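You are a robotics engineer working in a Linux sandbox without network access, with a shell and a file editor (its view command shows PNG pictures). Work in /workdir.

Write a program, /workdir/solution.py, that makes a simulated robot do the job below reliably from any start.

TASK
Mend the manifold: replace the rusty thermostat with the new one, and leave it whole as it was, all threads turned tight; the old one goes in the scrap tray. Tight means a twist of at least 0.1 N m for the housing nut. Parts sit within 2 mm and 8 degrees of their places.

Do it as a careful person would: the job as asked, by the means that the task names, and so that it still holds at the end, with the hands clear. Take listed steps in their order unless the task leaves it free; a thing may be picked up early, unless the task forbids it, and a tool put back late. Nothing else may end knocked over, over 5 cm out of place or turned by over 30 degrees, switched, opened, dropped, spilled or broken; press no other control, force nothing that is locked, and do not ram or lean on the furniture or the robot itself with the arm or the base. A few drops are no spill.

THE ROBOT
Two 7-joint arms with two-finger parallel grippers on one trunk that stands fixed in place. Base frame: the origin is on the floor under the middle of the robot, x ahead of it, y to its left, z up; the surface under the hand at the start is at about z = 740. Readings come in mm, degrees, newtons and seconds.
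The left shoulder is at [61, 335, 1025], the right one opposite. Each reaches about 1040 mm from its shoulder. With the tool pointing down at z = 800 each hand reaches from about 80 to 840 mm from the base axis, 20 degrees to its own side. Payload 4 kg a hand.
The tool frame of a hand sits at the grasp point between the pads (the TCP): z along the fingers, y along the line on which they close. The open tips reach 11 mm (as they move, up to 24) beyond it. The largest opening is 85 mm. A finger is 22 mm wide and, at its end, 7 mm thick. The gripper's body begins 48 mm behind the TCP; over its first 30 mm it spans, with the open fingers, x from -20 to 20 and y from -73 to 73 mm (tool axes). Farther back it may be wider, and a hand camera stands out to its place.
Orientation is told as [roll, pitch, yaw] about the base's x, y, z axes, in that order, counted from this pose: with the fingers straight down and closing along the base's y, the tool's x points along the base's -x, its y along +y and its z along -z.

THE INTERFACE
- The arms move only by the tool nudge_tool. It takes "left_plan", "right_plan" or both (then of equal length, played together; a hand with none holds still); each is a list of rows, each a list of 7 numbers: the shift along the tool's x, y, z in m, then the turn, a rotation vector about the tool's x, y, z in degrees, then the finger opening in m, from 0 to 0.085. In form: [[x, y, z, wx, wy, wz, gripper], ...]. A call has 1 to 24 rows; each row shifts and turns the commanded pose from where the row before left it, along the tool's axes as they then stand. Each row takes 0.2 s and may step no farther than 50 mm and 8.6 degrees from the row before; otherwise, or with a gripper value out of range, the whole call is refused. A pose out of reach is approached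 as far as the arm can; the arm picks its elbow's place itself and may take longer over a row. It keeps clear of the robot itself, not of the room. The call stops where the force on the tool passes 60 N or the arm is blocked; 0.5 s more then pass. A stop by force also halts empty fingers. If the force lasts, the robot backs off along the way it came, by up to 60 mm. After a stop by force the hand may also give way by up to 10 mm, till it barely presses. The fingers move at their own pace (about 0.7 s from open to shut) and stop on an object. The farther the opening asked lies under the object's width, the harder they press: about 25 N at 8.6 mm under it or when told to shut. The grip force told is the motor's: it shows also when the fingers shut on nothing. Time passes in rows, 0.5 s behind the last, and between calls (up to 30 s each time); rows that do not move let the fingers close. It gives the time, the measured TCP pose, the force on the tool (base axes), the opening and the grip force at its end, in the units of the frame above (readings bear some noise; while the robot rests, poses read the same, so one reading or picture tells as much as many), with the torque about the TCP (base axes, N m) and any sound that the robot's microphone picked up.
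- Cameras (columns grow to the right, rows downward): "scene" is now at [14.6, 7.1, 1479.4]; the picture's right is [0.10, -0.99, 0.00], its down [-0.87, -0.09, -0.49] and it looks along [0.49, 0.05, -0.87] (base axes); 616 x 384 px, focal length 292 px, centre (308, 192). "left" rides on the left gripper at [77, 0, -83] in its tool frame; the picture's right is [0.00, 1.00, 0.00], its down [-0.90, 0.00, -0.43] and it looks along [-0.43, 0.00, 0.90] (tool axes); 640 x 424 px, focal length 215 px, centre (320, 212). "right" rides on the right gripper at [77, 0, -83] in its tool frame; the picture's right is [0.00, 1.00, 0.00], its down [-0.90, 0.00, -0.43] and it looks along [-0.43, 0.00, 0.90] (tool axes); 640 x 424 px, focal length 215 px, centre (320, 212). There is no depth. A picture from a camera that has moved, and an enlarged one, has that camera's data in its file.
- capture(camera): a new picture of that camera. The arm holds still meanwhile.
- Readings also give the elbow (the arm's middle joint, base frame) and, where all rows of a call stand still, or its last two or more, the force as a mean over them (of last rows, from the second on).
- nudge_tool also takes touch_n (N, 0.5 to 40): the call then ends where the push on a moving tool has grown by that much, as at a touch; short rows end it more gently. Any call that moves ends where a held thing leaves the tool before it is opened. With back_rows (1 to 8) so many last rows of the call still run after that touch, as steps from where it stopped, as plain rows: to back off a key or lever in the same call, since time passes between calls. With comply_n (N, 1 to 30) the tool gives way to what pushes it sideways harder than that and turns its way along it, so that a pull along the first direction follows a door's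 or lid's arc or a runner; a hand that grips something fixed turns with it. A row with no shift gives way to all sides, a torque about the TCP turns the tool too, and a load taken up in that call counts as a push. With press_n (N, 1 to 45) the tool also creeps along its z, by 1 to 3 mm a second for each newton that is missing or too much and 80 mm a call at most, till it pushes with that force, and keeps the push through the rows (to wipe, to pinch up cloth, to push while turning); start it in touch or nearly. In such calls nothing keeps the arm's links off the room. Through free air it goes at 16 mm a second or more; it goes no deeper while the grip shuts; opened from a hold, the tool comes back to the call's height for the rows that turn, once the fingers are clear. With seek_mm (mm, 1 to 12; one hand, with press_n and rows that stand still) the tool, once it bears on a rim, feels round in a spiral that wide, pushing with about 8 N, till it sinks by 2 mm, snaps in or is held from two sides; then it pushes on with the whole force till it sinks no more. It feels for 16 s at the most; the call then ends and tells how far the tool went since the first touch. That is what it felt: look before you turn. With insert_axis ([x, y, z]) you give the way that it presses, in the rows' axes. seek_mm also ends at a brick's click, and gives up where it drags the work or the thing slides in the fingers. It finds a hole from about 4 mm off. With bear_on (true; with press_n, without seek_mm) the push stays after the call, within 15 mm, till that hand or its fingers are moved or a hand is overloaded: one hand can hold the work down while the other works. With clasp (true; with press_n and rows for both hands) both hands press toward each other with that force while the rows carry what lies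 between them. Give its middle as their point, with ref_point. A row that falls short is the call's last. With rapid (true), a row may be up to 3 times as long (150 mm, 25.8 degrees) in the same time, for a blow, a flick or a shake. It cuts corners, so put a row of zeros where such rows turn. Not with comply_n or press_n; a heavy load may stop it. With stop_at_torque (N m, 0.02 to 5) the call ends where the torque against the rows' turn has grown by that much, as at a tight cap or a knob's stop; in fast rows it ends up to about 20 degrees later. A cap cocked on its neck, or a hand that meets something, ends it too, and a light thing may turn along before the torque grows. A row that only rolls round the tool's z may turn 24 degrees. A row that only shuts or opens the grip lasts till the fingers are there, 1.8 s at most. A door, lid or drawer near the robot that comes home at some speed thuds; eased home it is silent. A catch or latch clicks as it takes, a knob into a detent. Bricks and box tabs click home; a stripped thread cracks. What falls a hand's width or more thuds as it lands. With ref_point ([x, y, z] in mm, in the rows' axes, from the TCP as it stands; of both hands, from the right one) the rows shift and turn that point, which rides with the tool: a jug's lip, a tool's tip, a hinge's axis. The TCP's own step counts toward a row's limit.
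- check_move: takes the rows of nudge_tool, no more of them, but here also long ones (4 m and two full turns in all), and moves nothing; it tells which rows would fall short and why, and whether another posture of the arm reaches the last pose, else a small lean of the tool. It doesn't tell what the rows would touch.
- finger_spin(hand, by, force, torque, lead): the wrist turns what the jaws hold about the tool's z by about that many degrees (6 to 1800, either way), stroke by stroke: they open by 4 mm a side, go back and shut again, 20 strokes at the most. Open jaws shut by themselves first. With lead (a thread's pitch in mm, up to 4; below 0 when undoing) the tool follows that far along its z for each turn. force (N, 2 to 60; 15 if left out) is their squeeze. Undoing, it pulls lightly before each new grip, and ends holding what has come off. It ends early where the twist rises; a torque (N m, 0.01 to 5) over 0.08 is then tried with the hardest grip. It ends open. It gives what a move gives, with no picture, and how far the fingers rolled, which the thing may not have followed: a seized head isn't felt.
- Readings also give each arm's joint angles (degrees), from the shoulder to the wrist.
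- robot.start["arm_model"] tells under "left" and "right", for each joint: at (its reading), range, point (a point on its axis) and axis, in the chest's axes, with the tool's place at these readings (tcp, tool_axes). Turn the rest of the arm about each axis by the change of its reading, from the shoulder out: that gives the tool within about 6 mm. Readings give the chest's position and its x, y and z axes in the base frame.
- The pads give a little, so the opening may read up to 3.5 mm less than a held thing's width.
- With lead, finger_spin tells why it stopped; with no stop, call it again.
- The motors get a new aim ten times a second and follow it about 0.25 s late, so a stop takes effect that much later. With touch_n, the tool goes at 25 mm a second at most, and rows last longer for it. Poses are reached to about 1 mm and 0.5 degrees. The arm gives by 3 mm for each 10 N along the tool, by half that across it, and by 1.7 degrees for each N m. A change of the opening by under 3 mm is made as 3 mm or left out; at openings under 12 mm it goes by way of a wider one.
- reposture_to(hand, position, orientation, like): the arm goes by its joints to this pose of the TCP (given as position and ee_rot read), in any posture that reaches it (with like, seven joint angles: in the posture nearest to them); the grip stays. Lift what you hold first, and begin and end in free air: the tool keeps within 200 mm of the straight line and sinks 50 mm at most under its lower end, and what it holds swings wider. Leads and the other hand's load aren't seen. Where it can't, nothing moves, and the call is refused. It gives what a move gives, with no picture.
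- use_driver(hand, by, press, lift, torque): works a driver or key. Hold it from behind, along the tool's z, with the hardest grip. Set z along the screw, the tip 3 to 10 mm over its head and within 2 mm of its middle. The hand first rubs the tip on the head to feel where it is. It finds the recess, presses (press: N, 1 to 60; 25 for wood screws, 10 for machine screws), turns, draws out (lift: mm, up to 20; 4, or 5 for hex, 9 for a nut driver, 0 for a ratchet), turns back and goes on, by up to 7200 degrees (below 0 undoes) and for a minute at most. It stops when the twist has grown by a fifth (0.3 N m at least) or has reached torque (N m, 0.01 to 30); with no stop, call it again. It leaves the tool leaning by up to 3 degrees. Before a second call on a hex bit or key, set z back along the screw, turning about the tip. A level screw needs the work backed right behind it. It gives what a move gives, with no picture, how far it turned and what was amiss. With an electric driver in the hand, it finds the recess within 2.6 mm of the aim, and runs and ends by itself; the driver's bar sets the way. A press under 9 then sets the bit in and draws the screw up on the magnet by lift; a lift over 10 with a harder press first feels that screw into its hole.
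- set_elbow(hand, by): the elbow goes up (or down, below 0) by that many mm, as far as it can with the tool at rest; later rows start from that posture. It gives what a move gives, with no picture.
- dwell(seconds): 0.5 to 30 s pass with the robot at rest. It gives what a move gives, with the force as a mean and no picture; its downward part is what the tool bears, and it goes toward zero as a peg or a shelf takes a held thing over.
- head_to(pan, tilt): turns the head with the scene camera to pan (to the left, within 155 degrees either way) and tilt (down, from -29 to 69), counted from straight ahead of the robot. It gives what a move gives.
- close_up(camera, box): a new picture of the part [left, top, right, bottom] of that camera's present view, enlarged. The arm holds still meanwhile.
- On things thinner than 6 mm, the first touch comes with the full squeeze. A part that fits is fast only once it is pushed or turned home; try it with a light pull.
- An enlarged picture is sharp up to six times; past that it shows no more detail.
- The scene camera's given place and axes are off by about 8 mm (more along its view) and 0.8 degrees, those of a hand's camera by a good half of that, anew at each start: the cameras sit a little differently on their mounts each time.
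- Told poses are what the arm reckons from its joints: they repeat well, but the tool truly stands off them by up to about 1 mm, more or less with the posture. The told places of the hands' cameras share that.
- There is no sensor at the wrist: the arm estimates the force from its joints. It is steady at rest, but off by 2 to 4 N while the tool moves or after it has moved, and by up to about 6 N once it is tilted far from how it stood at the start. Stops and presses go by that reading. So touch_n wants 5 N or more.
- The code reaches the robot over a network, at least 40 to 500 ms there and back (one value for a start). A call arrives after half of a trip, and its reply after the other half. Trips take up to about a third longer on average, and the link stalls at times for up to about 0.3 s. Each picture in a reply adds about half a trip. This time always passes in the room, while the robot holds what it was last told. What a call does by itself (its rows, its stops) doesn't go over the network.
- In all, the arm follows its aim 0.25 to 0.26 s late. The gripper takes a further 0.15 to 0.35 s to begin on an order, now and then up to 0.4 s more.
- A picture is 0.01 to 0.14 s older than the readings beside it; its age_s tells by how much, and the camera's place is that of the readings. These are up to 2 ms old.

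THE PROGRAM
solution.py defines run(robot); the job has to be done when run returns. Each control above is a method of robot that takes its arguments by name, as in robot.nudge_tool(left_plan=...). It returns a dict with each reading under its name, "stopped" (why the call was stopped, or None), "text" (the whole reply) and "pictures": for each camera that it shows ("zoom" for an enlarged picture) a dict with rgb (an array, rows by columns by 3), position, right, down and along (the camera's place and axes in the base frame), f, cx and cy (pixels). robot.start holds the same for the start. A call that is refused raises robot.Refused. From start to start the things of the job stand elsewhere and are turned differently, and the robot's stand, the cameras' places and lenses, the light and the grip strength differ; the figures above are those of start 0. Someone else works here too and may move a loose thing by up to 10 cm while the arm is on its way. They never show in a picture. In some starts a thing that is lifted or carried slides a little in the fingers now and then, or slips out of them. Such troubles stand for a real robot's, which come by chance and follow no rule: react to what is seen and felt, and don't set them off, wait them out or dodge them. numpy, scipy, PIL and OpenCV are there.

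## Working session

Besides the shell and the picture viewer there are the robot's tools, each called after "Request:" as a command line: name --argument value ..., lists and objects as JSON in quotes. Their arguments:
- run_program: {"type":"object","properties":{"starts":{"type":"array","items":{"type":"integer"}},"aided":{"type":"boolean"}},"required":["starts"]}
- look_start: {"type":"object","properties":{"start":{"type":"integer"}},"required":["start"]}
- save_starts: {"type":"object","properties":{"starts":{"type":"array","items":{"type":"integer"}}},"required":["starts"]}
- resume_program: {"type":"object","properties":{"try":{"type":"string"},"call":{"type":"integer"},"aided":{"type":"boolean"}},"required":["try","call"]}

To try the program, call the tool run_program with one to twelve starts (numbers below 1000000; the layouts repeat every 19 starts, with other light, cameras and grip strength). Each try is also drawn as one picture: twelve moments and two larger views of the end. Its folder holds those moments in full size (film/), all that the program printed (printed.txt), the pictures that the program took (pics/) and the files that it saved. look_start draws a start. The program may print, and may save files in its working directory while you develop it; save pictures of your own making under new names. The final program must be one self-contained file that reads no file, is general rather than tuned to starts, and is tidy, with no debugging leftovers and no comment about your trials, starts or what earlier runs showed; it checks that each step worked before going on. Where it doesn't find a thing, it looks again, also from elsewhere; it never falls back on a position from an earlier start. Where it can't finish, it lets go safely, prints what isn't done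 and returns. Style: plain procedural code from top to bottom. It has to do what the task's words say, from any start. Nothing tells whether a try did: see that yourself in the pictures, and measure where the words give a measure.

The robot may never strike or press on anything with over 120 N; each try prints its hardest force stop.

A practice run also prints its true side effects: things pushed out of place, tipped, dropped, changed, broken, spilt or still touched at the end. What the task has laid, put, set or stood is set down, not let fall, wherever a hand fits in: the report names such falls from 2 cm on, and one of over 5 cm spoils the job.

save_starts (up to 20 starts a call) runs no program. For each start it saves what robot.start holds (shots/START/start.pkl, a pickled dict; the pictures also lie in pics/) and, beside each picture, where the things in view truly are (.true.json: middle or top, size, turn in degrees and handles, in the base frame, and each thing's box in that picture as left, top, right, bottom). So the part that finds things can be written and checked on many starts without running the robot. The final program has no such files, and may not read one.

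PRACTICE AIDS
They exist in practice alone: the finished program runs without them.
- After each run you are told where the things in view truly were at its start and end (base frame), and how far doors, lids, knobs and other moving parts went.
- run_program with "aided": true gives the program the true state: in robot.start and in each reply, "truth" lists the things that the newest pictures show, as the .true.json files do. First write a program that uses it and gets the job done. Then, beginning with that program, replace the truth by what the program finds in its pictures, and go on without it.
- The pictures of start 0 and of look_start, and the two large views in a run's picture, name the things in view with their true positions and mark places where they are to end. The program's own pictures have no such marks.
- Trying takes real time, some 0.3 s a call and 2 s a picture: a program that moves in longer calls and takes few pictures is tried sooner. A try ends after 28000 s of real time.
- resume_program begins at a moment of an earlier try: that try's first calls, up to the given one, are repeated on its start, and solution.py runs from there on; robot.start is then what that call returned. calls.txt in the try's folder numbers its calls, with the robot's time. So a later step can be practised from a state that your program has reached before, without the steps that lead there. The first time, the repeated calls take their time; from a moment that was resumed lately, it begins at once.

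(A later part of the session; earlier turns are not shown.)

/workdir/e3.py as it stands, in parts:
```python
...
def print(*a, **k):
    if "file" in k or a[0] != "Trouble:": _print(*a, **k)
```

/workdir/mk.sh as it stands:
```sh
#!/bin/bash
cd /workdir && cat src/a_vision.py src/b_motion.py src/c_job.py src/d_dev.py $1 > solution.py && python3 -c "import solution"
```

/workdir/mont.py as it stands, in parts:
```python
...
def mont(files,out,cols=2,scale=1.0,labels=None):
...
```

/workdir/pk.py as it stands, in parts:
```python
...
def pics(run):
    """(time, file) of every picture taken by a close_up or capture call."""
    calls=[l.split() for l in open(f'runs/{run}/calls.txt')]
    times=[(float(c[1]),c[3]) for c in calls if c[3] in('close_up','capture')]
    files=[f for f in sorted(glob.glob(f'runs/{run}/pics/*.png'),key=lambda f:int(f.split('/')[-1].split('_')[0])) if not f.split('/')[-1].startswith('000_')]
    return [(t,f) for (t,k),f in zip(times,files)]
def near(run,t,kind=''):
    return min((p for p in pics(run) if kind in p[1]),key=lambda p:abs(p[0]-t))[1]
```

Request:
run_program --starts '[49,50,51,52,53,54,55,56,57,58,59,60]' --aided false

```text
start 49: the program ran to its end; ended at 1394 s after 648 calls; force stops 0; side effects: none; picture: runs/030_start49/film.png
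truly, at the start (base frame, mm): water manifold middle [429.0, -15.0, 785.0], turned -37.0 degrees; thermostat middle [401.0, 359.0, 777.0], turned -98.0 degrees; thermostat housing middle [433.0, -9.0, 845.0], turned -37.0 degrees; housing nut middle [396.0, 20.0, 827.0], turned -37.0 degrees; housing nut middle [471.0, -37.0, 827.0], turned -37.0 degrees; scrap tray top [413.0, -267.0, 744.0], turned -101.0 degrees; spare part board middle [401.0, 359.0, 760.0], turned -98.0 degrees; scrap tray middle [413.0, -267.0, 754.0], turned -101.0 degrees; thermostat leaflet middle [705.0, 48.0, 873.0], turned -83.0 degrees
truly, at the end (base frame, mm): water manifold middle [429.0, -15.0, 785.0], turned -37.0 degrees; thermostat housing middle [434.0, -8.0, 845.0], turned -37.0 degrees; housing nut middle [396.0, 20.0, 827.0], turned 9.0 degrees; housing nut middle [471.0, -37.0, 827.0], turned 8.0 degrees; rusty thermostat middle [414.0, -267.0, 768.0], turned -67.0 degrees; scrap tray top [413.0, -267.0, 744.0], turned -101.0 degrees; spare part board middle [401.0, 359.0, 760.0], turned -98.0 degrees; scrap tray middle [413.0, -267.0, 754.0], turned -101.0 degrees; orange t-shirt middle [438.0, -620.0, 751.0], its own corners (two of the hem, then the upper outer ends) [[595.0, -574.0, 748.0], [595.0, -666.0, 750.0], [493.0, -720.0, 750.0], [493.0, -519.0, 750.0]], the middle of its top edge [621.0, -620.0, 742.0], 29% lying open; red plug middle [487.0, 667.0, 748.0], turned 0.0 degrees; red plug middle [557.0, 672.0, 748.0], turned 0.0 degrees; red plug middle [522.0, 702.0, 748.0], turned 0.0 degrees
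Done: the new thermostat is in, both nuts are tight and the rusty one is in the scrap tray.

start 50: the program ran to its end; ended at 1724 s after 826 calls; force stops 0; side effects: none; picture: runs/030_start50/film.png
truly, at the start (base frame, mm): water manifold middle [411.0, -57.0, 785.0], turned -51.0 degrees; thermostat middle [399.0, 322.0, 774.0], turned 13.0 degrees; thermostat housing middle [417.0, -52.0, 845.0], turned -51.0 degrees; housing nut middle [387.0, -16.0, 827.0], turned -51.0 degrees; housing nut middle [447.0, -89.0, 827.0], turned -51.0 degrees; rusty thermostat middle [417.0, -52.0, 805.0], turned -51.0 degrees; scrap tray top [402.0, -302.0, 744.0], turned -108.0 degrees; spare part board middle [394.0, 280.0, 760.0], turned -115.0 degrees; thermostat leaflet middle [650.0, -37.0, 873.0], turned -93.0 degrees; scrap tray middle [402.0, -302.0, 754.0], turned -108.0 degrees
truly, at the end (base frame, mm): water manifold middle [411.0, -57.0, 785.0], turned -51.0 degrees; thermostat housing middle [417.0, -52.0, 845.0], turned -51.0 degrees; housing nut middle [387.0, -16.0, 827.0], turned -75.0 degrees; housing nut middle [447.0, -89.0, 827.0], turned 103.0 degrees; rusty thermostat middle [403.0, -302.0, 768.0], turned -80.0 degrees; scrap tray top [402.0, -302.0, 744.0], turned -108.0 degrees; scrap tray middle [402.0, -302.0, 754.0], turned -108.0 degrees; spare part board middle [394.0, 280.0, 760.0], turned -115.0 degrees; red plug middle [437.0, 617.0, 748.0], turned 0.0 degrees; red plug middle [507.0, 622.0, 748.0], turned 0.0 degrees; orange t-shirt middle [388.0, -670.0, 751.0], its own corners (two of the hem, then the upper outer ends) [[546.0, -624.0, 748.0], [546.0, -716.0, 750.0], [443.0, -770.0, 750.0],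 [443.0, -569.0, 750.0]], the middle of its top edge [571.0, -669.0, 742.0], 29% lying open; red plug middle [472.0, 652.0, 748.0], turned 0.0 degrees; red plug middle [542.0, 657.0, 748.0], turned 0.0 degrees; black plug middle [577.0, 667.0, 748.0], turned 0.0 degrees
Trouble: the jaws missed the first nut
Trouble: the nut has not caught its thread
Trouble: the nut has not caught its thread
Done: the new thermostat is in, both nuts are tight and the rusty one is in the scrap tray.

start 51: the program ran to its end; ended at 1349 s after 665 calls; force stops 0; side effects: none; picture: runs/030_start51/film.png
truly, at the start (base frame, mm): water manifold middle [424.0, -47.0, 785.0], turned -105.0 degrees; thermostat middle [394.0, 280.0, 773.0], turned -82.0 degrees; thermostat housing middle [431.0, -49.0, 845.0], turned -105.0 degrees; housing nut middle [443.0, -4.0, 827.0], turned -105.0 degrees; housing nut middle [419.0, -94.0, 827.0], turned -105.0 degrees; scrap tray top [423.0, -257.0, 744.0], turned -91.0 degrees; scrap tray middle [423.0, -257.0, 754.0], turned -91.0 degrees; thermostat leaflet middle [657.0, -14.0, 873.0], turned -83.0 degrees; spare part board middle [379.0, 330.0, 760.0], turned -95.0 degrees
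truly, at the end (base frame, mm): water manifold middle [423.0, -47.0, 785.0], turned -105.0 degrees; thermostat middle [430.0, -49.0, 805.0], turned -105.0 degrees; thermostat housing middle [431.0, -49.0, 845.0], turned -106.0 degrees; housing nut middle [443.0, -4.0, 827.0], turned -118.0 degrees; housing nut middle [418.0, -94.0, 827.0], turned -121.0 degrees; rusty thermostat middle [424.0, -257.0, 768.0], turned -105.0 degrees; scrap tray top [423.0, -257.0, 744.0], turned -91.0 degrees; spare part board middle [379.0, 330.0, 760.0], turned -95.0 degrees; red plug middle [437.0, 617.0, 748.0], turned 0.0 degrees; scrap tray middle [423.0, -257.0, 754.0], turned -91.0 degrees; red plug middle [507.0, 622.0, 748.0], turned 0.0 degrees; orange t-shirt middle [388.0, -670.0, 751.0], its own corners (two of the hem, then the upper outer ends) [[546.0, -624.0, 748.0], [546.0, -716.0, 750.0], [443.0, -770.0, 750.0], [443.0, -569.0, 750.0]], the middle of its top edge [571.0, -669.0, 742.0], 29% lying open; red plug middle [472.0, 652.0, 748.0], turned 0.0 degrees; red plug middle [542.0, 657.0, 748.0], turned 0.0 degrees; black plug middle [577.0, 667.0, 748.0], turned 0.0 degrees
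Trouble: the first nut slipped out of the fingers
Done: the new thermostat is in, both nuts are tight and the rusty one is in the scrap tray.

start 52: the program ran to its end; ended at 1682 s after 814 calls; force stops 0; side effects: none; picture: runs/030_start52/film.png
truly, at the start (base frame, mm): water manifold middle [470.0, -52.0, 785.0], turned -114.0 degrees; thermostat middle [415.0, 264.0, 773.0], turned 174.0 degrees; thermostat housing middle [477.0, -55.0, 845.0], turned -114.0 degrees; housing nut middle [496.0, -12.0, 827.0], turned -114.0 degrees; housing nut middle [458.0, -98.0, 827.0], turned -114.0 degrees; scrap tray top [418.0, -301.0, 744.0], turned -74.0 degrees; spare part board middle [473.0, 273.0, 760.0], turned -118.0 degrees; thermostat leaflet middle [702.0, -23.0, 873.0], turned -87.0 degrees; scrap tray middle [418.0, -301.0, 754.0], turned -74.0 degrees
truly, at the end (base frame, mm): water manifold middle [470.0, -52.0, 785.0], turned -114.0 degrees; thermostat middle [477.0, -55.0, 805.0], turned 67.0 degrees; thermostat housing middle [477.0, -55.0, 845.0], turned -114.0 degrees; housing nut middle [496.0, -12.0, 827.0], turned -136.0 degrees; housing nut middle [458.0, -98.0, 827.0], turned -136.0 degrees; rusty thermostat middle [418.0, -301.0, 768.0], turned -116.0 degrees; scrap tray top [418.0, -301.0, 744.0], turned -74.0 degrees; scrap tray middle [418.0, -301.0, 754.0], turned -74.0 degrees; red plug middle [487.0, 567.0, 748.0], turned 0.0 degrees; spare part board middle [473.0, 273.0, 760.0], turned -118.0 degrees; red plug middle [522.0, 602.0, 748.0], turned 0.0 degrees; red plug middle [557.0, 572.0, 748.0], turned 0.0 degrees; red plug middle [592.0, 607.0, 748.0], turned 0.0 degrees; orange t-shirt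 middle [438.0, -720.0, 751.0], its own corners (two of the hem, then the upper outer ends) [[595.0, -674.0, 748.0], [595.0, -766.0, 750.0], [493.0, -820.0, 750.0], [493.0, -619.0, 750.0]], the middle of its top edge [621.0, -720.0, 742.0], 29% lying open; black plug middle [627.0, 617.0, 748.0], turned 0.0 degrees
Trouble: the rusty thermostat slipped out of the fingers
Done: the new thermostat is in, both nuts are tight and the rusty one is in the scrap tray.

start 53: the program ran to its end; ended at 1275 s after 688 calls; force stops 0; side effects: none; picture: runs/030_start53/film.png
truly, at the start (base frame, mm): water manifold middle [462.0, -41.0, 785.0], turned -141.0 degrees; thermostat middle [482.0, 327.0, 765.0], turned -104.0 degrees; thermostat housing middle [467.0, -47.0, 845.0], turned -141.0 degrees; housing nut middle [504.0, -18.0, 827.0], turned -141.0 degrees; housing nut middle [430.0, -76.0, 827.0], turned -141.0 degrees; scrap tray top [509.0, -277.0, 744.0], turned -85.0 degrees; scrap tray middle [509.0, -277.0, 754.0], turned -85.0 degrees; spare part board middle [545.0, 341.0, 760.0], turned -84.0 degrees; thermostat leaflet middle [741.0, -8.0, 873.0], turned -91.0 degrees
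truly, at the end (base frame, mm): water manifold middle [462.0, -41.0, 785.0], turned -141.0 degrees; thermostat housing middle [467.0, -47.0, 845.0], turned -142.0 degrees; housing nut middle [504.0, -18.0, 827.0], turned 143.0 degrees; housing nut middle [430.0, -76.0, 827.0], turned -100.0 degrees; rusty thermostat middle [509.0, -277.0, 768.0], turned -142.0 degrees; scrap tray top [509.0, -277.0, 744.0], turned -85.0 degrees; spare part board middle [545.0, 341.0, 760.0], turned -84.0 degrees; scrap tray middle [509.0, -277.0, 754.0], turned -85.0 degrees; red plug middle [537.0, 617.0, 748.0], turned 0.0 degrees; orange t-shirt middle [488.0, -670.0, 751.0], its own corners (two of the hem, then the upper outer ends) [[646.0, -624.0, 748.0], [646.0, -716.0, 750.0], [543.0, -770.0, 750.0], [543.0, -569.0, 750.0]], the middle of its top edge [671.0, -669.0, 742.0], 29% lying open; red plug middle [572.0, 652.0, 748.0], turned 0.0 degrees; red plug middle [607.0, 622.0, 748.0], turned 0.0 degrees
Done: the new thermostat is in, both nuts are tight and the rusty one is in the scrap tray.

start 54: the program ran to its end; ended at 1162 s after 646 calls; force stops 0; side effects: none; picture: runs/030_start54/film.png
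truly, at the start (base frame, mm): water manifold middle [359.0, -62.0, 785.0], turned -46.0 degrees; thermostat middle [413.0, 297.0, 774.0], turned -35.0 degrees; thermostat housing middle [365.0, -56.0, 845.0], turned -46.0 degrees; housing nut middle [332.0, -23.0, 827.0], turned -46.0 degrees; housing nut middle [397.0, -90.0, 827.0], turned -46.0 degrees; scrap tray top [386.0, -318.0, 744.0], turned -114.0 degrees; thermostat leaflet middle [637.0, 44.0, 873.0], turned -84.0 degrees; scrap tray middle [386.0, -318.0, 754.0], turned -114.0 degrees; spare part board middle [382.0, 332.0, 760.0], turned -109.0 degrees
truly, at the end (base frame, mm): water manifold middle [359.0, -62.0, 785.0], turned -46.0 degrees; thermostat housing middle [364.0, -57.0, 845.0], turned -45.0 degrees; housing nut middle [332.0, -23.0, 827.0], turned -6.0 degrees; housing nut middle [397.0, -90.0, 827.0], turned -63.0 degrees; rusty thermostat middle [387.0, -319.0, 768.0], turned -76.0 degrees; scrap tray top [386.0, -318.0, 744.0], turned -114.0 degrees; spare part board middle [382.0, 332.0, 760.0], turned -109.0 degrees; scrap tray middle [386.0, -318.0, 754.0], turned -114.0 degrees; red plug middle [437.0, 617.0, 748.0], turned 0.0 degrees; red plug middle [507.0, 622.0, 748.0], turned 0.0 degrees; orange t-shirt middle [388.0, -670.0, 751.0], its own corners (two of the hem, then the upper outer ends) [[546.0, -624.0, 748.0], [546.0, -716.0, 750.0], [443.0, -770.0, 750.0], [443.0, -569.0, 750.0]], the middle of its top edge [571.0, -669.0, 742.0], 29% lying open; red plug middle [472.0, 652.0, 748.0], turned 0.0 degrees; red plug middle [542.0, 657.0, 748.0], turned 0.0 degrees; black plug middle [577.0, 667.0, 748.0], turned 0.0 degrees
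Done: the new thermostat is in, both nuts are tight and the rusty one is in the scrap tray.

start 55: the program ran to its end; ended at 1443 s after 649 calls; force stops 0; side effects: none; picture: runs/030_start55/film.png
truly, at the start (base frame, mm): water manifold middle [355.0, 19.0, 785.0], turned -15.0 degrees; thermostat middle [415.0, 221.0, 774.0], turned -48.0 degrees; thermostat housing middle [356.0, 26.0, 845.0], turned -15.0 degrees; housing nut middle [311.0, 39.0, 827.0], turned -15.0 degrees; housing nut middle [402.0, 14.0, 827.0], turned -15.0 degrees; rusty thermostat middle [356.0, 26.0, 805.0], turned -15.0 degrees; scrap tray top [428.0, -329.0, 744.0], turned -63.0 degrees; scrap tray middle [428.0, -329.0, 754.0], turned -63.0 degrees; spare part board middle [439.0, 254.0, 760.0], turned -86.0 degrees; thermostat leaflet middle [655.0, 6.0, 873.0], turned -85.0 degrees
truly, at the end (base frame, mm): water manifold middle [355.0, 19.0, 785.0], turned -15.0 degrees; thermostat middle [357.0, 26.0, 805.0], turned -14.0 degrees; thermostat housing middle [357.0, 26.0, 845.0], turned -16.0 degrees; housing nut middle [311.0, 39.0, 827.0], turned 31.0 degrees; housing nut middle [402.0, 14.0, 827.0], turned 86.0 degrees; rusty thermostat middle [430.0, -330.0, 768.0], turned -75.0 degrees; scrap tray top [428.0, -329.0, 744.0], turned -63.0 degrees; scrap tray middle [428.0, -329.0, 754.0], turned -63.0 degrees; red plug middle [437.0, 567.0, 748.0], turned 0.0 degrees; red plug middle [507.0, 572.0, 748.0], turned 0.0 degrees; red plug middle [472.0, 602.0, 748.0], turned 0.0 degrees; spare part board middle [439.0, 254.0, 760.0], turned -86.0 degrees; red plug middle [542.0, 607.0, 748.0], turned 0.0 degrees; black plug middle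 [577.0, 617.0, 748.0], turned 0.0 degrees; orange t-shirt middle [388.0, -720.0, 751.0], its own corners (two of the hem, then the upper outer ends) [[546.0, -674.0, 748.0], [546.0, -766.0, 750.0], [443.0, -820.0, 750.0], [443.0, -619.0, 750.0]], the middle of its top edge [571.0, -719.0, 742.0], 29% lying open
Done: the new thermostat is in, both nuts are tight and the rusty one is in the scrap tray.

start 56: the program ran to its end; ended at 1352 s after 706 calls; force stops 0; side effects: none; picture: runs/030_start56/film.png
truly, at the start (base frame, mm): water manifold middle [467.0, -24.0, 785.0], turned -86.0 degrees; thermostat middle [484.0, 414.0, 765.0], turned -77.0 degrees; thermostat housing middle [475.0, -23.0, 845.0], turned -86.0 degrees; housing nut middle [472.0, 24.0, 827.0], turned -86.0 degrees; housing nut middle [478.0, -70.0, 827.0], turned -86.0 degrees; scrap tray top [456.0, -220.0, 744.0], turned -90.0 degrees; scrap tray middle [456.0, -220.0, 754.0], turned -90.0 degrees; thermostat leaflet middle [725.0, 37.0, 873.0], turned -105.0 degrees; spare part board middle [426.0, 386.0, 760.0], turned -72.0 degrees
truly, at the end (base frame, mm): water manifold middle [467.0, -24.0, 785.0], turned -86.0 degrees; thermostat housing middle [474.0, -23.0, 845.0], turned -86.0 degrees; housing nut middle [472.0, 24.0, 827.0], turned -102.0 degrees; housing nut middle [478.0, -70.0, 827.0], turned -103.0 degrees; rusty thermostat middle [456.0, -220.0, 768.0], turned -85.0 degrees; scrap tray top [456.0, -219.0, 744.0], turned -90.0 degrees; spare part board middle [426.0, 386.0, 760.0], turned -72.0 degrees; orange t-shirt middle [438.0, -620.0, 751.0], its own corners (two of the hem, then the upper outer ends) [[595.0, -574.0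, 748.0], [595.0, -666.0, 750.0], [493.0, -720.0, 750.0], [493.0, -519.0, 750.0]], the middle of its top edge [621.0, -620.0, 742.0], 29% lying open; scrap tray middle [456.0, -219.0, 754.0], turned -90.0 degrees; red plug middle [487.0, 667.0, 748.0], turned 0.0 degrees; red plug middle [557.0, 672.0, 748.0], turned 0.0 degrees; red plug middle [522.0, 702.0, 748.0], turned 0.0 degrees
Done: the new thermostat is in, both nuts are tight and the rusty one is in the scrap tray.

start 57: the program ran to its end; ended at 1514 s after 789 calls; force stops 0; side effects: none; picture: runs/030_start57/film.png
truly, at the start (base frame, mm): water manifold middle [436.0, -94.0, 785.0], turned -57.0 degrees; thermostat middle [384.0, 294.0, 762.0], turned -149.0 degrees; thermostat housing middle [442.0, -90.0, 845.0], turned -57.0 degrees; housing nut middle [416.0, -51.0, 827.0], turned -57.0 degrees; housing nut middle [468.0, -129.0, 827.0], turned -57.0 degrees; scrap tray top [461.0, -308.0, 744.0], turned -92.0 degrees; scrap tray middle [461.0, -308.0, 754.0], turned -92.0 degrees; spare part board middle [462.0, 241.0, 760.0], turned -56.0 degrees; thermostat leaflet middle [699.0, -4.0, 873.0], turned -80.0 degrees
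truly, at the end (base frame, mm): water manifold middle [436.0, -94.0, 785.0], turned -57.0 degrees; thermostat housing middle [442.0, -90.0, 845.0], turned -57.0 degrees; housing nut middle [416.0, -51.0, 827.0], turned -16.0 degrees; housing nut middle [468.0, -129.0, 827.0], turned -16.0 degrees; rusty thermostat middle [461.0, -308.0, 768.0], turned -56.0 degrees; scrap tray top [461.0, -308.0, 744.0], turned -92.0 degrees; scrap tray middle [461.0, -308.0, 754.0], turned -92.0 degrees; red plug middle [487.0, 567.0, 748.0], turned 0.0 degrees; spare part board middle [462.0, 241.0, 760.0], turned -56.0 degrees; red plug middle [522.0, 602.0, 748.0], turned 0.0 degrees; red plug middle [557.0, 572.0, 748.0], turned 0.0 degrees; red plug middle [592.0, 607.0, 748.0], turned 0.0 degrees; orange t-shirt middle [438.0, -720.0, 751.0], its own corners (two of the hem, then the upper outer ends) [[596.0, -674.0, 748.0], [596.0, -766.0, 750.0], [493.0, -820.0, 750.0], [493.0, -619.0, 750.0]], the middle of its top edge [621.0, -719.0, 742.0], 29% lying open; black plug middle [627.0, 617.0, 748.0], turned 0.0 degrees
Trouble: the new thermostat slipped out of the fingers
Done: the new thermostat is in, both nuts are tight and the rusty one is in the scrap tray.

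start 58: the program ran to its end; ended at 1378 s after 653 calls; force stops 0; side effects: none; picture: runs/030_start58/film.png
truly, at the start (base frame, mm): water manifold middle [597.0, 12.0, 785.0], turned -82.0 degrees; thermostat middle [575.0, 295.0, 773.0], turned -162.0 degrees; thermostat housing middle [605.0, 13.0, 845.0], turned -82.0 degrees; housing nut middle [598.0, 60.0, 827.0], turned -82.0 degrees; housing nut middle [611.0, -33.0, 827.0], turned -82.0 degrees; scrap tray top [543.0, -306.0, 744.0], turned -99.0 degrees; scrap tray middle [543.0, -306.0, 754.0], turned -99.0 degrees; spare part board middle [519.0, 277.0, 760.0], turned -108.0 degrees
truly, at the end (base frame, mm): water manifold middle [597.0, 12.0, 785.0], turned -82.0 degrees; thermostat housing middle [604.0, 13.0, 845.0], turned -82.0 degrees; housing nut middle [598.0, 60.0, 827.0], turned -100.0 degrees; housing nut middle [611.0, -33.0, 827.0], turned -41.0 degrees; rusty thermostat middle [544.0, -307.0, 768.0], turned -82.0 degrees; scrap tray top [543.0, -306.0, 744.0], turned -99.0 degrees; scrap tray middle [543.0, -306.0, 754.0], turned -99.0 degrees; spare part board middle [519.0, 277.0, 760.0], turned -108.0 degrees; red plug middle [587.0, 567.0, 748.0], turned 0.0 degrees; red plug middle [622.0, 602.0, 748.0], turned 0.0 degrees; red plug middle [657.0, 572.0, 748.0], turned 0.0 degrees
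Done: the new thermostat is in, both nuts are tight and the rusty one is in the scrap tray.

start 59: the program ran to its end; ended at 1224 s after 664 calls; force stops 0; side effects: none; picture: runs/030_start59/film.png
truly, at the start (base frame, mm): water manifold middle [368.0, -120.0, 785.0], turned -121.0 degrees; thermostat middle [425.0, 252.0, 773.0], turned 95.0 degrees; thermostat housing middle [374.0, -124.0, 845.0], turned -121.0 degrees; housing nut middle [398.0, -83.0, 827.0], turned -121.0 degrees; housing nut middle [350.0, -164.0, 827.0], turned -121.0 degrees; scrap tray top [435.0, -359.0, 744.0], turned -125.0 degrees; thermostat leaflet middle [659.0, -81.0, 873.0], turned -86.0 degrees; scrap tray middle [435.0, -359.0, 754.0], turned -125.0 degrees; spare part board middle [393.0, 213.0, 760.0], turned -71.0 degrees
truly, at the end (base frame, mm): water manifold middle [368.0, -120.0, 785.0], turned -121.0 degrees; thermostat housing middle [375.0, -123.0, 845.0], turned -121.0 degrees; housing nut middle [398.0, -83.0, 827.0], turned -137.0 degrees; housing nut middle [350.0, -164.0, 827.0], turned -139.0 degrees; rusty thermostat middle [434.0, -359.0, 768.0], turned -120.0 degrees; scrap tray top [435.0, -359.0, 744.0], turned -125.0 degrees; red plug middle [437.0, 517.0, 748.0], turned 0.0 degrees; scrap tray middle [435.0, -359.0, 754.0], turned -125.0 degrees; red plug middle [472.0, 552.0, 748.0], turned 0.0 degrees; red plug middle [507.0, 522.0, 748.0], turned 0.0 degrees; red plug middle [542.0, 557.0, 748.0], turned 0.0 degrees; spare part board middle [393.0, 213.0, 760.0], turned -71.0 degrees; black plug middle [577.0, 567.0, 748.0], turned 0.0 degrees
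Done: the new thermostat is in, both nuts are tight and the rusty one is in the scrap tray.

start 60: the program ran to its end; ended at 1262 s after 678 calls; force stops 0; side effects: none; picture: runs/030_start60/film.png
truly, at the start (base frame, mm): water manifold middle [368.0, -96.0, 785.0], turned -92.0 degrees; thermostat middle [391.0, 247.0, 774.0], turned -122.0 degrees; thermostat housing middle [375.0, -96.0, 845.0], turned -92.0 degrees; housing nut middle [377.0, -49.0, 827.0], turned -92.0 degrees; housing nut middle [374.0, -143.0, 827.0], turned -92.0 degrees; scrap tray top [410.0, -349.0, 744.0], turned -99.0 degrees; thermostat leaflet middle [631.0, -64.0, 873.0], turned -80.0 degrees; scrap tray middle [410.0, -349.0, 754.0], turned -99.0 degrees; spare part board middle [365.0, 280.0, 760.0], turned -84.0 degrees
truly, at the end (base frame, mm): water manifold middle [367.0, -96.0, 785.0], turned -92.0 degrees; thermostat housing middle [376.0, -96.0, 845.0], turned -92.0 degrees; housing nut middle [377.0, -49.0, 827.0], turned -109.0 degrees; housing nut middle [373.0, -143.0, 827.0], turned -47.0 degrees; rusty thermostat middle [410.0, -350.0, 768.0], turned -92.0 degrees; scrap tray top [410.0, -349.0, 744.0], turned -99.0 degrees; scrap tray middle [410.0, -349.0, 754.0], turned -99.0 degrees; red plug middle [437.0, 567.0, 748.0], turned 0.0 degrees; spare part board middle [365.0, 280.0, 760.0], turned -84.0 degrees; red plug middle [507.0, 572.0, 748.0], turned 0.0 degrees; red plug middle [472.0, 602.0, 748.0], turned 0.0 degrees; red plug middle [542.0, 607.0, 748.0], turned 0.0 degrees; black plug middle [577.0, 617.0, 748.0], turned 0.0 degrees; orange t-shirt middle [388.0, -720.0, 751.0], its own corners (two of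 the hem, then the upper outer ends) [[546.0, -674.0, 748.0], [546.0, -766.0, 750.0], [443.0, -820.0, 750.0], [443.0, -619.0, 750.0]], the middle of its top edge [571.0, -719.0, 742.0], 29% lying open
Trouble: the housing is no longer where it was
Done: the new thermostat is in, both nuts are tight and the rusty one is in the scrap tray.
```

```bash
cd /workdir && ls runs/030_start50 runs/030_start50/film && cat runs/030_start50/printed.txt && cat pk.py mont.py && md5sum solution.py && head -5 runs/030_start50/calls.txt
```

```text
runs/030_start50:
calls.txt
film
film.png
pics
printed.txt
solution.py

runs/030_start50/film:
00_0s.png
01_66s.png
02_116s.png
03_242s.png
04_357s.png
05_575s.png
06_680s.png
07_910s.png
08_1105s.png
09_1514s.png
10_1668s.png
11_1724s.png
Trouble: the jaws missed the first nut
Trouble: the nut has not caught its thread
Trouble: the nut has not caught its thread
Done: the new thermostat is in, both nuts are tight and the rusty one is in the scrap tray.
import glob
def pics(run):
    """(time, file) of every picture taken by a close_up or capture call."""
    calls=[l.split() for l in open(f'runs/{run}/calls.txt')]
    times=[(float(c[1]),c[3]) for c in calls if c[3] in('close_up','capture')]
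    files=[f for f in sorted(glob.glob(f'runs/{run}/pics/*.png'),key=lambda f:int(f.split('/')[-1].split('_')[0])) if not f.split('/')[-1].startswith('000_')]
    return [(t,f) for (t,k),f in zip(times,files)]
def near(run,t,kind=''):
    return min((p for p in pics(run) if kind in p[1]),key=lambda p:abs(p[0]-t))[1]
import sys
from PIL import Image, ImageDraw
def mont(files,out,cols=2,scale=1.0,labels=None):
    ims=[Image.open(f).convert('RGB') if isinstance(f,str) else Image.fromarray(f) for f in files]
    ims=[i.resize((int(i.width*scale),int(i.height*scale)),Image.LANCZOS) for i in ims]
    W=max(i.width for i in ims);H=max(i.height for i in ims)
    M=Image.new('RGB',(W*cols,H*((len(ims)+cols-1)//cols)))
    for k,i in enumerate(ims):
        l=labels[k] if labels else (files[k].split('/')[-1] if isinstance(files[k],str) else str(k))
        ImageDraw.Draw(i).text((4,4),str(l),fill=(255,0,255))
        M.paste(i,((k%cols)*W,(k//cols)*H))
    M.save(out)
if __name__=='__main__':
    mont(sys.argv[4:],sys.argv[1],int(sys.argv[2]),float(sys.argv[3]))
a1824432de886352f0d645849674da91  solution.py
1 6.0 s nudge_tool
2 7.1 s nudge_tool
3 12.8 s nudge_tool
4 13.8 s nudge_tool
5 15.2 s dwell
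```

View /workdir/runs/030_start50/film.png

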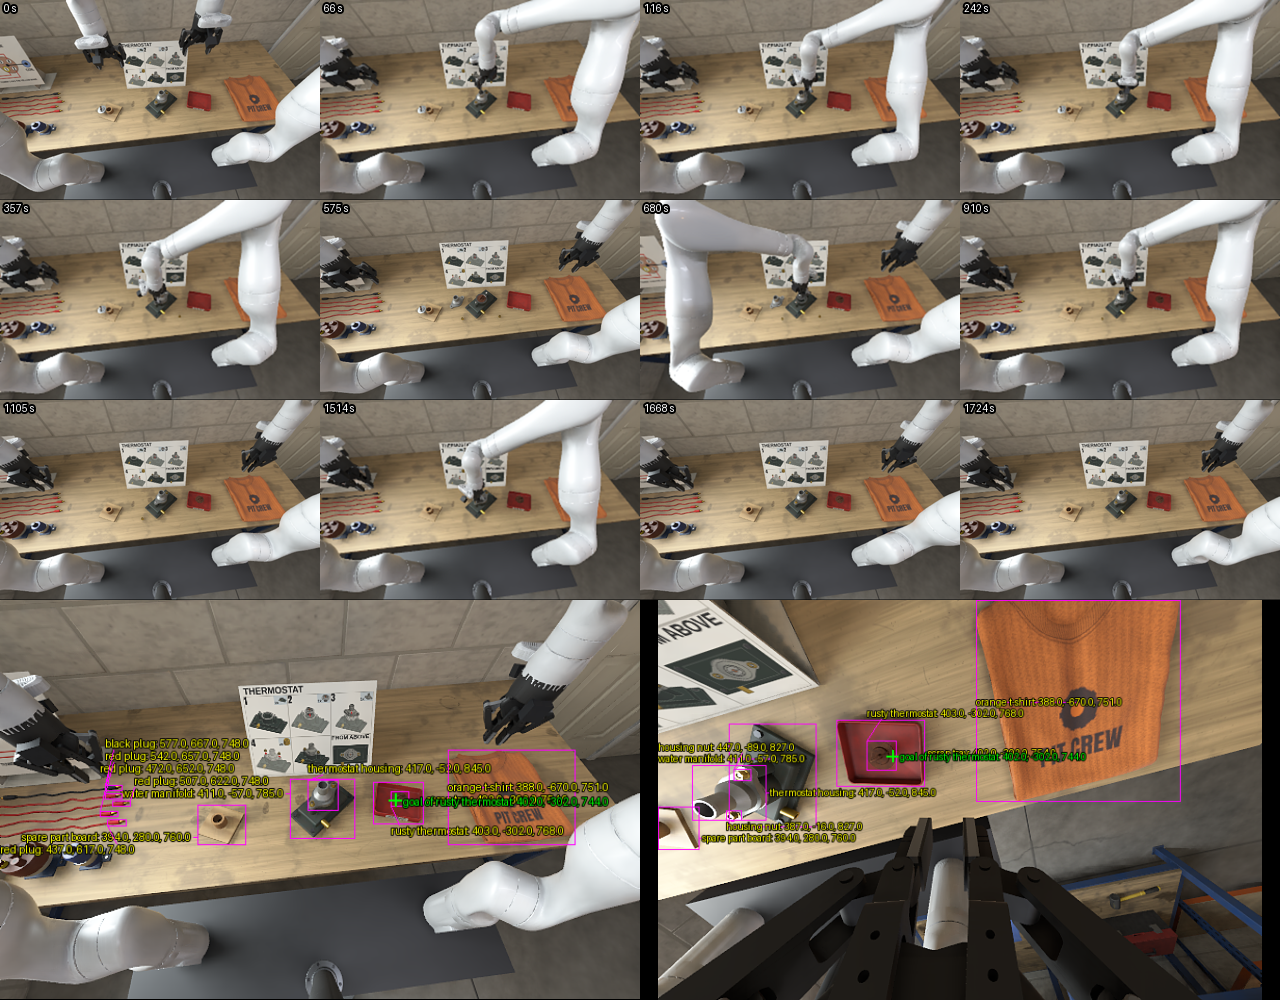

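```bash
cd /workdir && python3 - <<'EOF'
from pk import pics
from mont import mont
P=[p for p in pics('030_start50') if 770<p[0]<1460 and 'zoom' in p[1]]
print(len(P)); print([round(p[0]) for p in P])
mont([p[1] for p in P],'m50.png',8,0.3,[str(round(p[0])) for p in P])
import glob
fs=[];ls=[]
for s in range(49,61):
    f=sorted(glob.glob(f'runs/030_start{s}/film/*.png'))[-1]
    from PIL import Image
    import numpy as np
    im=Image.open(f).convert('RGB'); W,H=im.size
    fs.append(np.array(im.crop((int(W*.22),int(H*.15),int(W*.82),int(H*.75))).resize((520,325),Image.LANCZOS))); ls.append(str(s))
mont(fs,'ends.png',3,1.0,ls)
EOF
```

```text
46
[781, 785, 789, 794, 799, 805, 819, 824, 827, 833, 838, 845, 850, 867, 884, 889, 893, 1086, 1090, 1094, 1110, 1114, 1118, 1122, 1127, 1132, 1144, 1161, 1178, 1194, 1210, 1227, 1233, 1250, 1266, 1283, 1299, 1316, 1322, 1338, 1355, 1372, 1389, 1407, 1411, 1415]
```

View /workdir/m50.png

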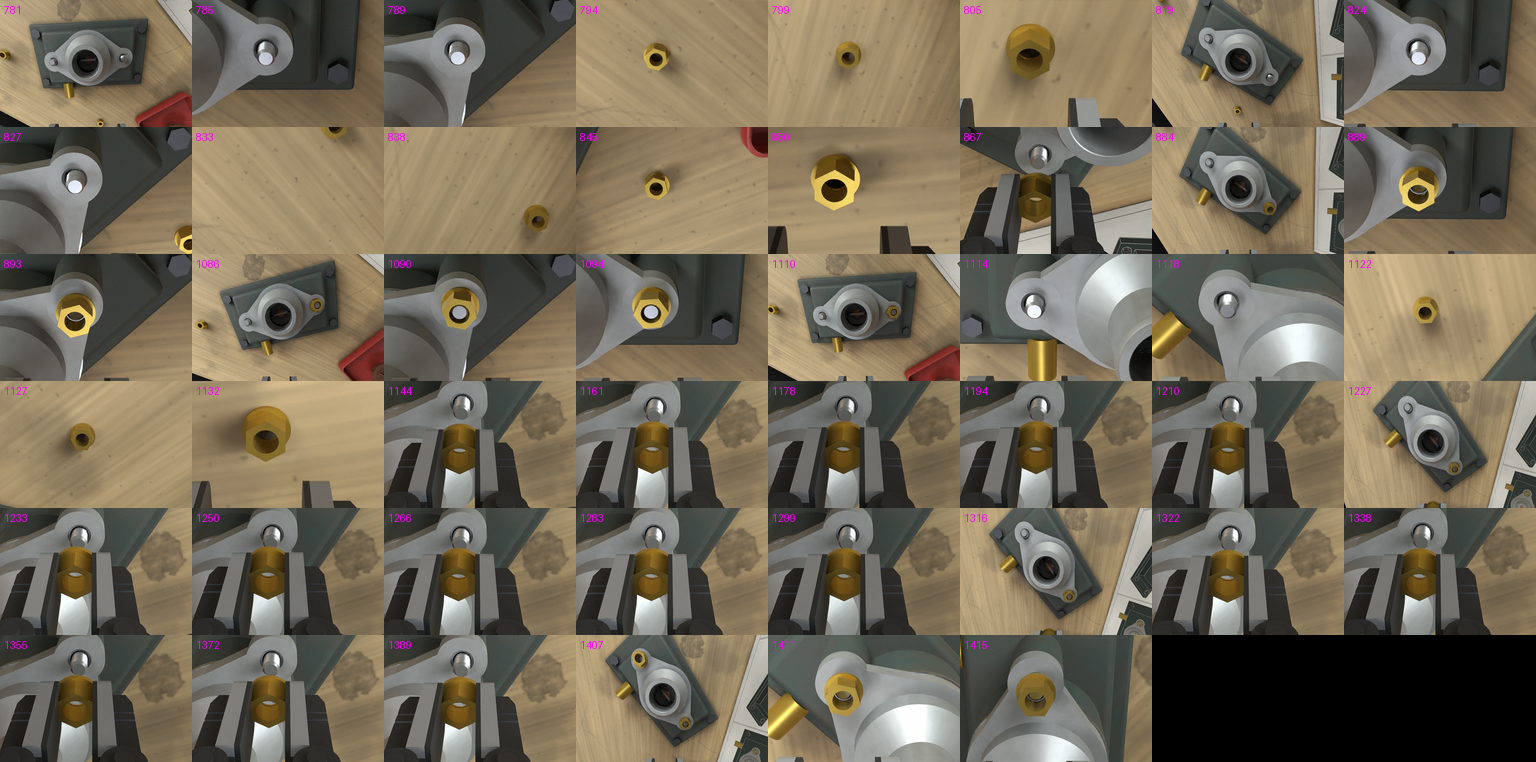

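View /workdir/ends.png

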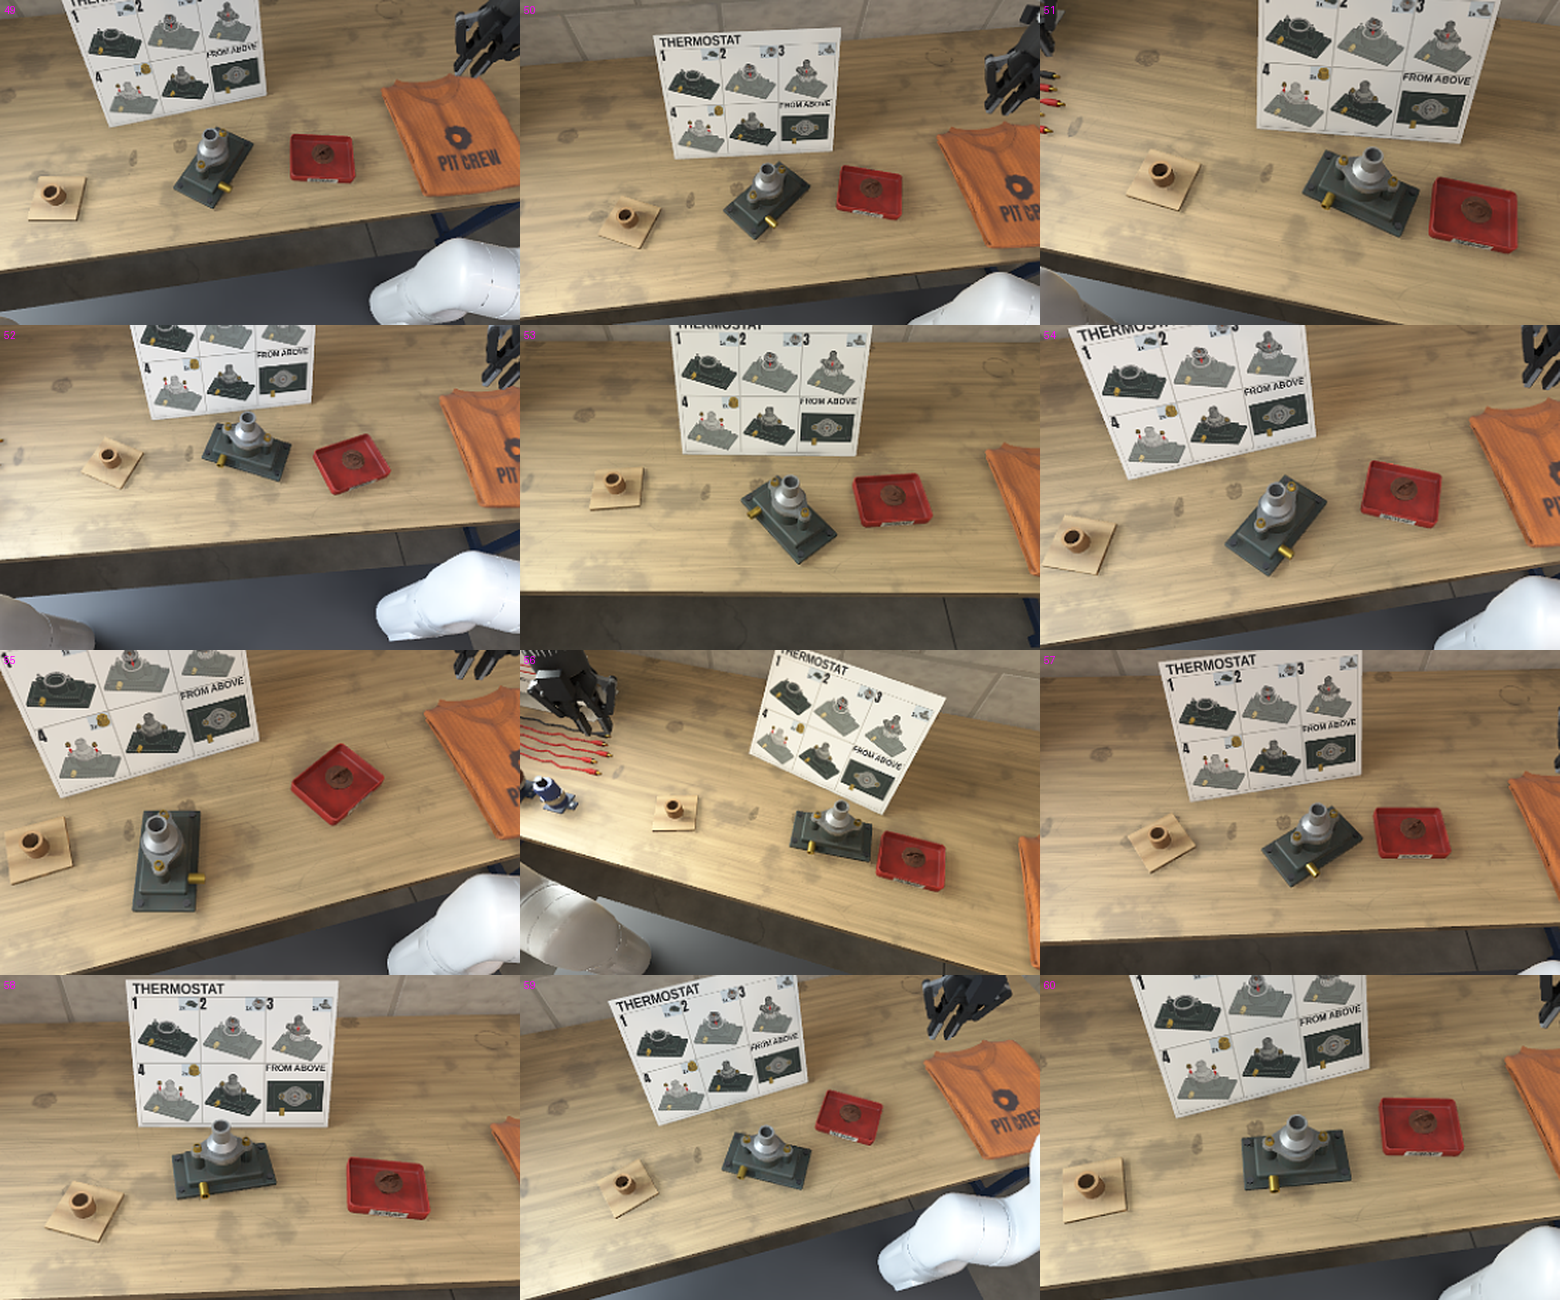

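```bash
cd /workdir && python3 - <<'EOF'
from pk import pics, near
from mont import mont
ts=[867,1132,1144,1161,1210,1299,1372,1389,1411]
fs=[near('030_start50',t,'zoom') for t in ts]; print(fs)
mont(fs,'m50b.png',3,0.8,[str(t) for t in ts])
EOF
awk '$2>1125 && $2<1200' runs/030_start50/calls.txt; ls runs/030_start50/pics | head; cat $(python3 -c "
from pk import near
print(near('030_start50',1161,'zoom').replace('.png','.json'))")
```

```text
['runs/030_start50/pics/434_zoom.png', 'runs/030_start50/pics/563_zoom.png', 'runs/030_start50/pics/570_zoom.png', 'runs/030_start50/pics/580_zoom.png', 'runs/030_start50/pics/611_zoom.png', 'runs/030_start50/pics/667_zoom.png', 'runs/030_start50/pics/712_zoom.png', 'runs/030_start50/pics/722_zoom.png', 'runs/030_start50/pics/736_zoom.png']
504 1125.1 s nudge_tool
505 1126.5 s dwell
506 1126.9 s close_up
507 1130.3 s nudge_tool
508 1131.7 s dwell
509 1132.0 s close_up
510 1133.5 s nudge_tool
511 1135.5 s nudge_tool
512 1137.8 s nudge_tool
513 1139.9 s nudge_tool
514 1142.8 s nudge_tool
515 1144.2 s dwell
516 1144.5 s close_up
517 1146.0 s nudge_tool
518 1147.6 s nudge_tool
519 1148.7 s nudge_tool
520 1151.1 s nudge_tool
521 1153.6 s nudge_tool
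522 1154.7 s nudge_tool
523 1156.3 s nudge_tool
524 1159.3 s nudge_tool
525 1160.7 s dwell
526 1161.0 s close_up
527 1162.5 s nudge_tool
528 1164.2 s nudge_tool
529 1165.2 s nudge_tool
530 1167.8 s nudge_tool
531 1170.3 s nudge_tool
532 1171.3 s nudge_tool
533 1173.0 s nudge_tool
534 1176.0 s nudge_tool
535 1177.3 s dwell
536 1177.7 s close_up
537 1179.2 s nudge_tool
538 1180.8 s nudge_tool
539 1181.9 s nudge_tool
540 1184.2 s nudge_tool
541 1186.7 s nudge_tool
542 1187.7 s nudge_tool
543 1189.4 s nudge_tool
544 1192.2 s nudge_tool
545 1193.6 s dwell
546 1193.9 s close_up
547 1195.4 s nudge_tool
548 1197.1 s nudge_tool
549 1198.1 s nudge_tool
000_left.json
000_left.png
000_right.json
000_right.png
000_scene.json
000_scene.png
008_scene.json
008_scene.png
012_zoom.json
012_zoom.png
{"position": [319.6, 11.4, 971.5], "right": [0.3506, 0.9364, -0.0102], "down": [0.8616, -0.3183, 0.3953], "along": [0.3669, -0.1474, -0.9185], "f": 1107.5, "cx": 325.2, "cy": 59.7, "age_s": 0.025}
```

View /workdir/m50b.png

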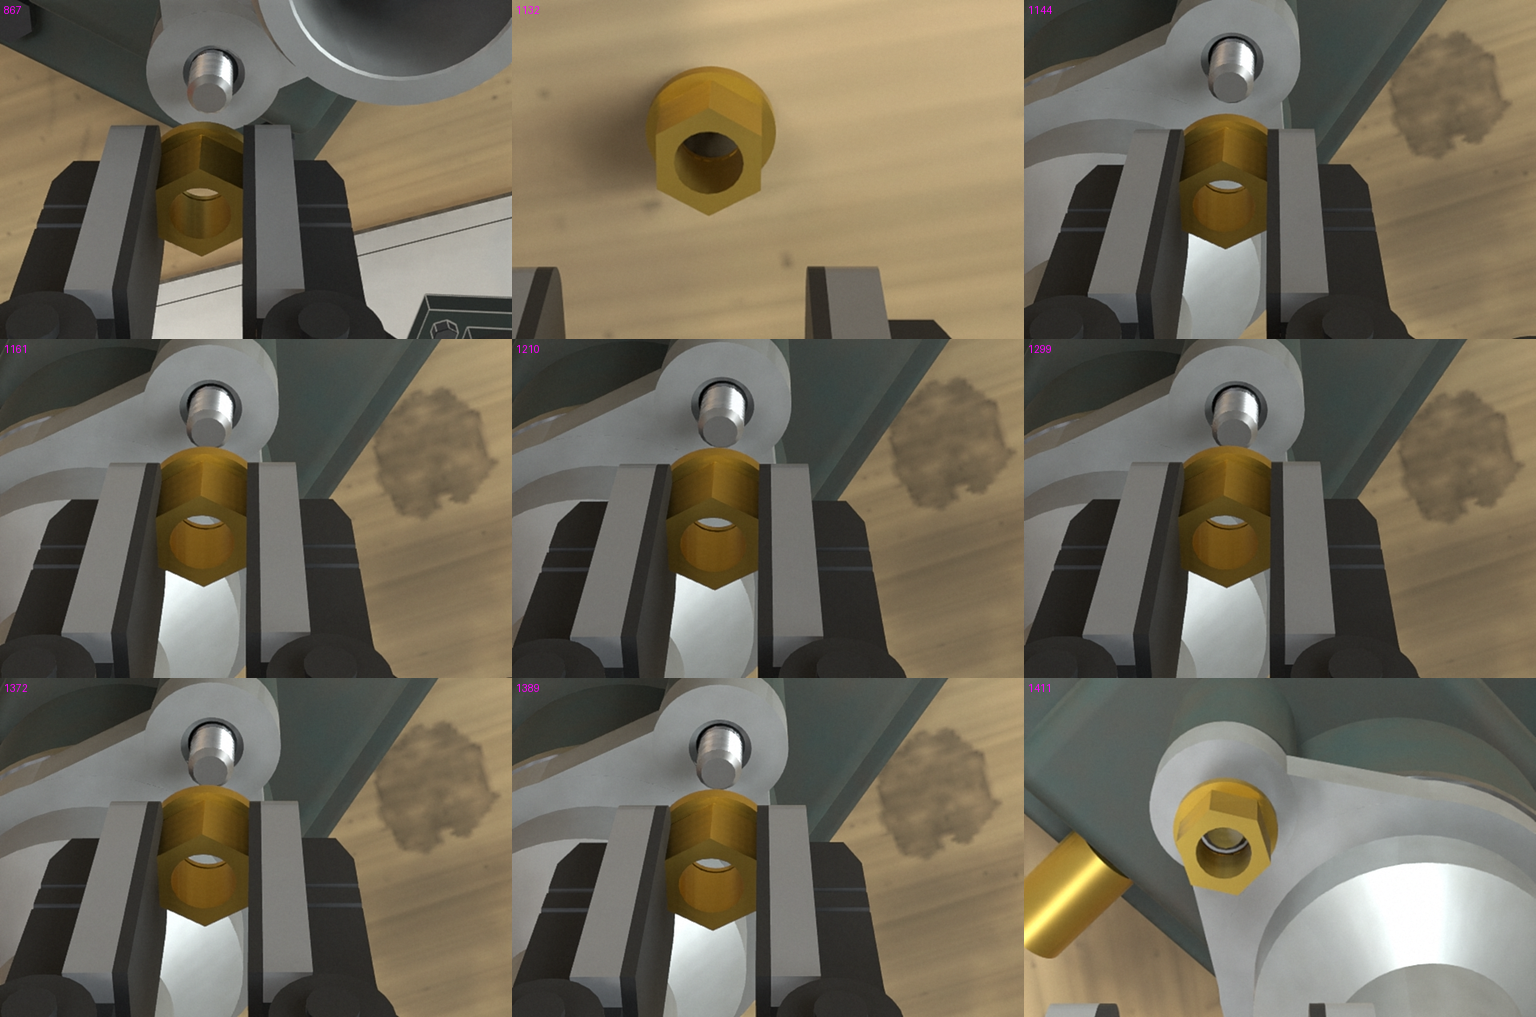

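```bash
cd /workdir && cp solution.py final_030.py && ./mk.sh && wc -l solution.py
```

```text
1422 solution.py
```

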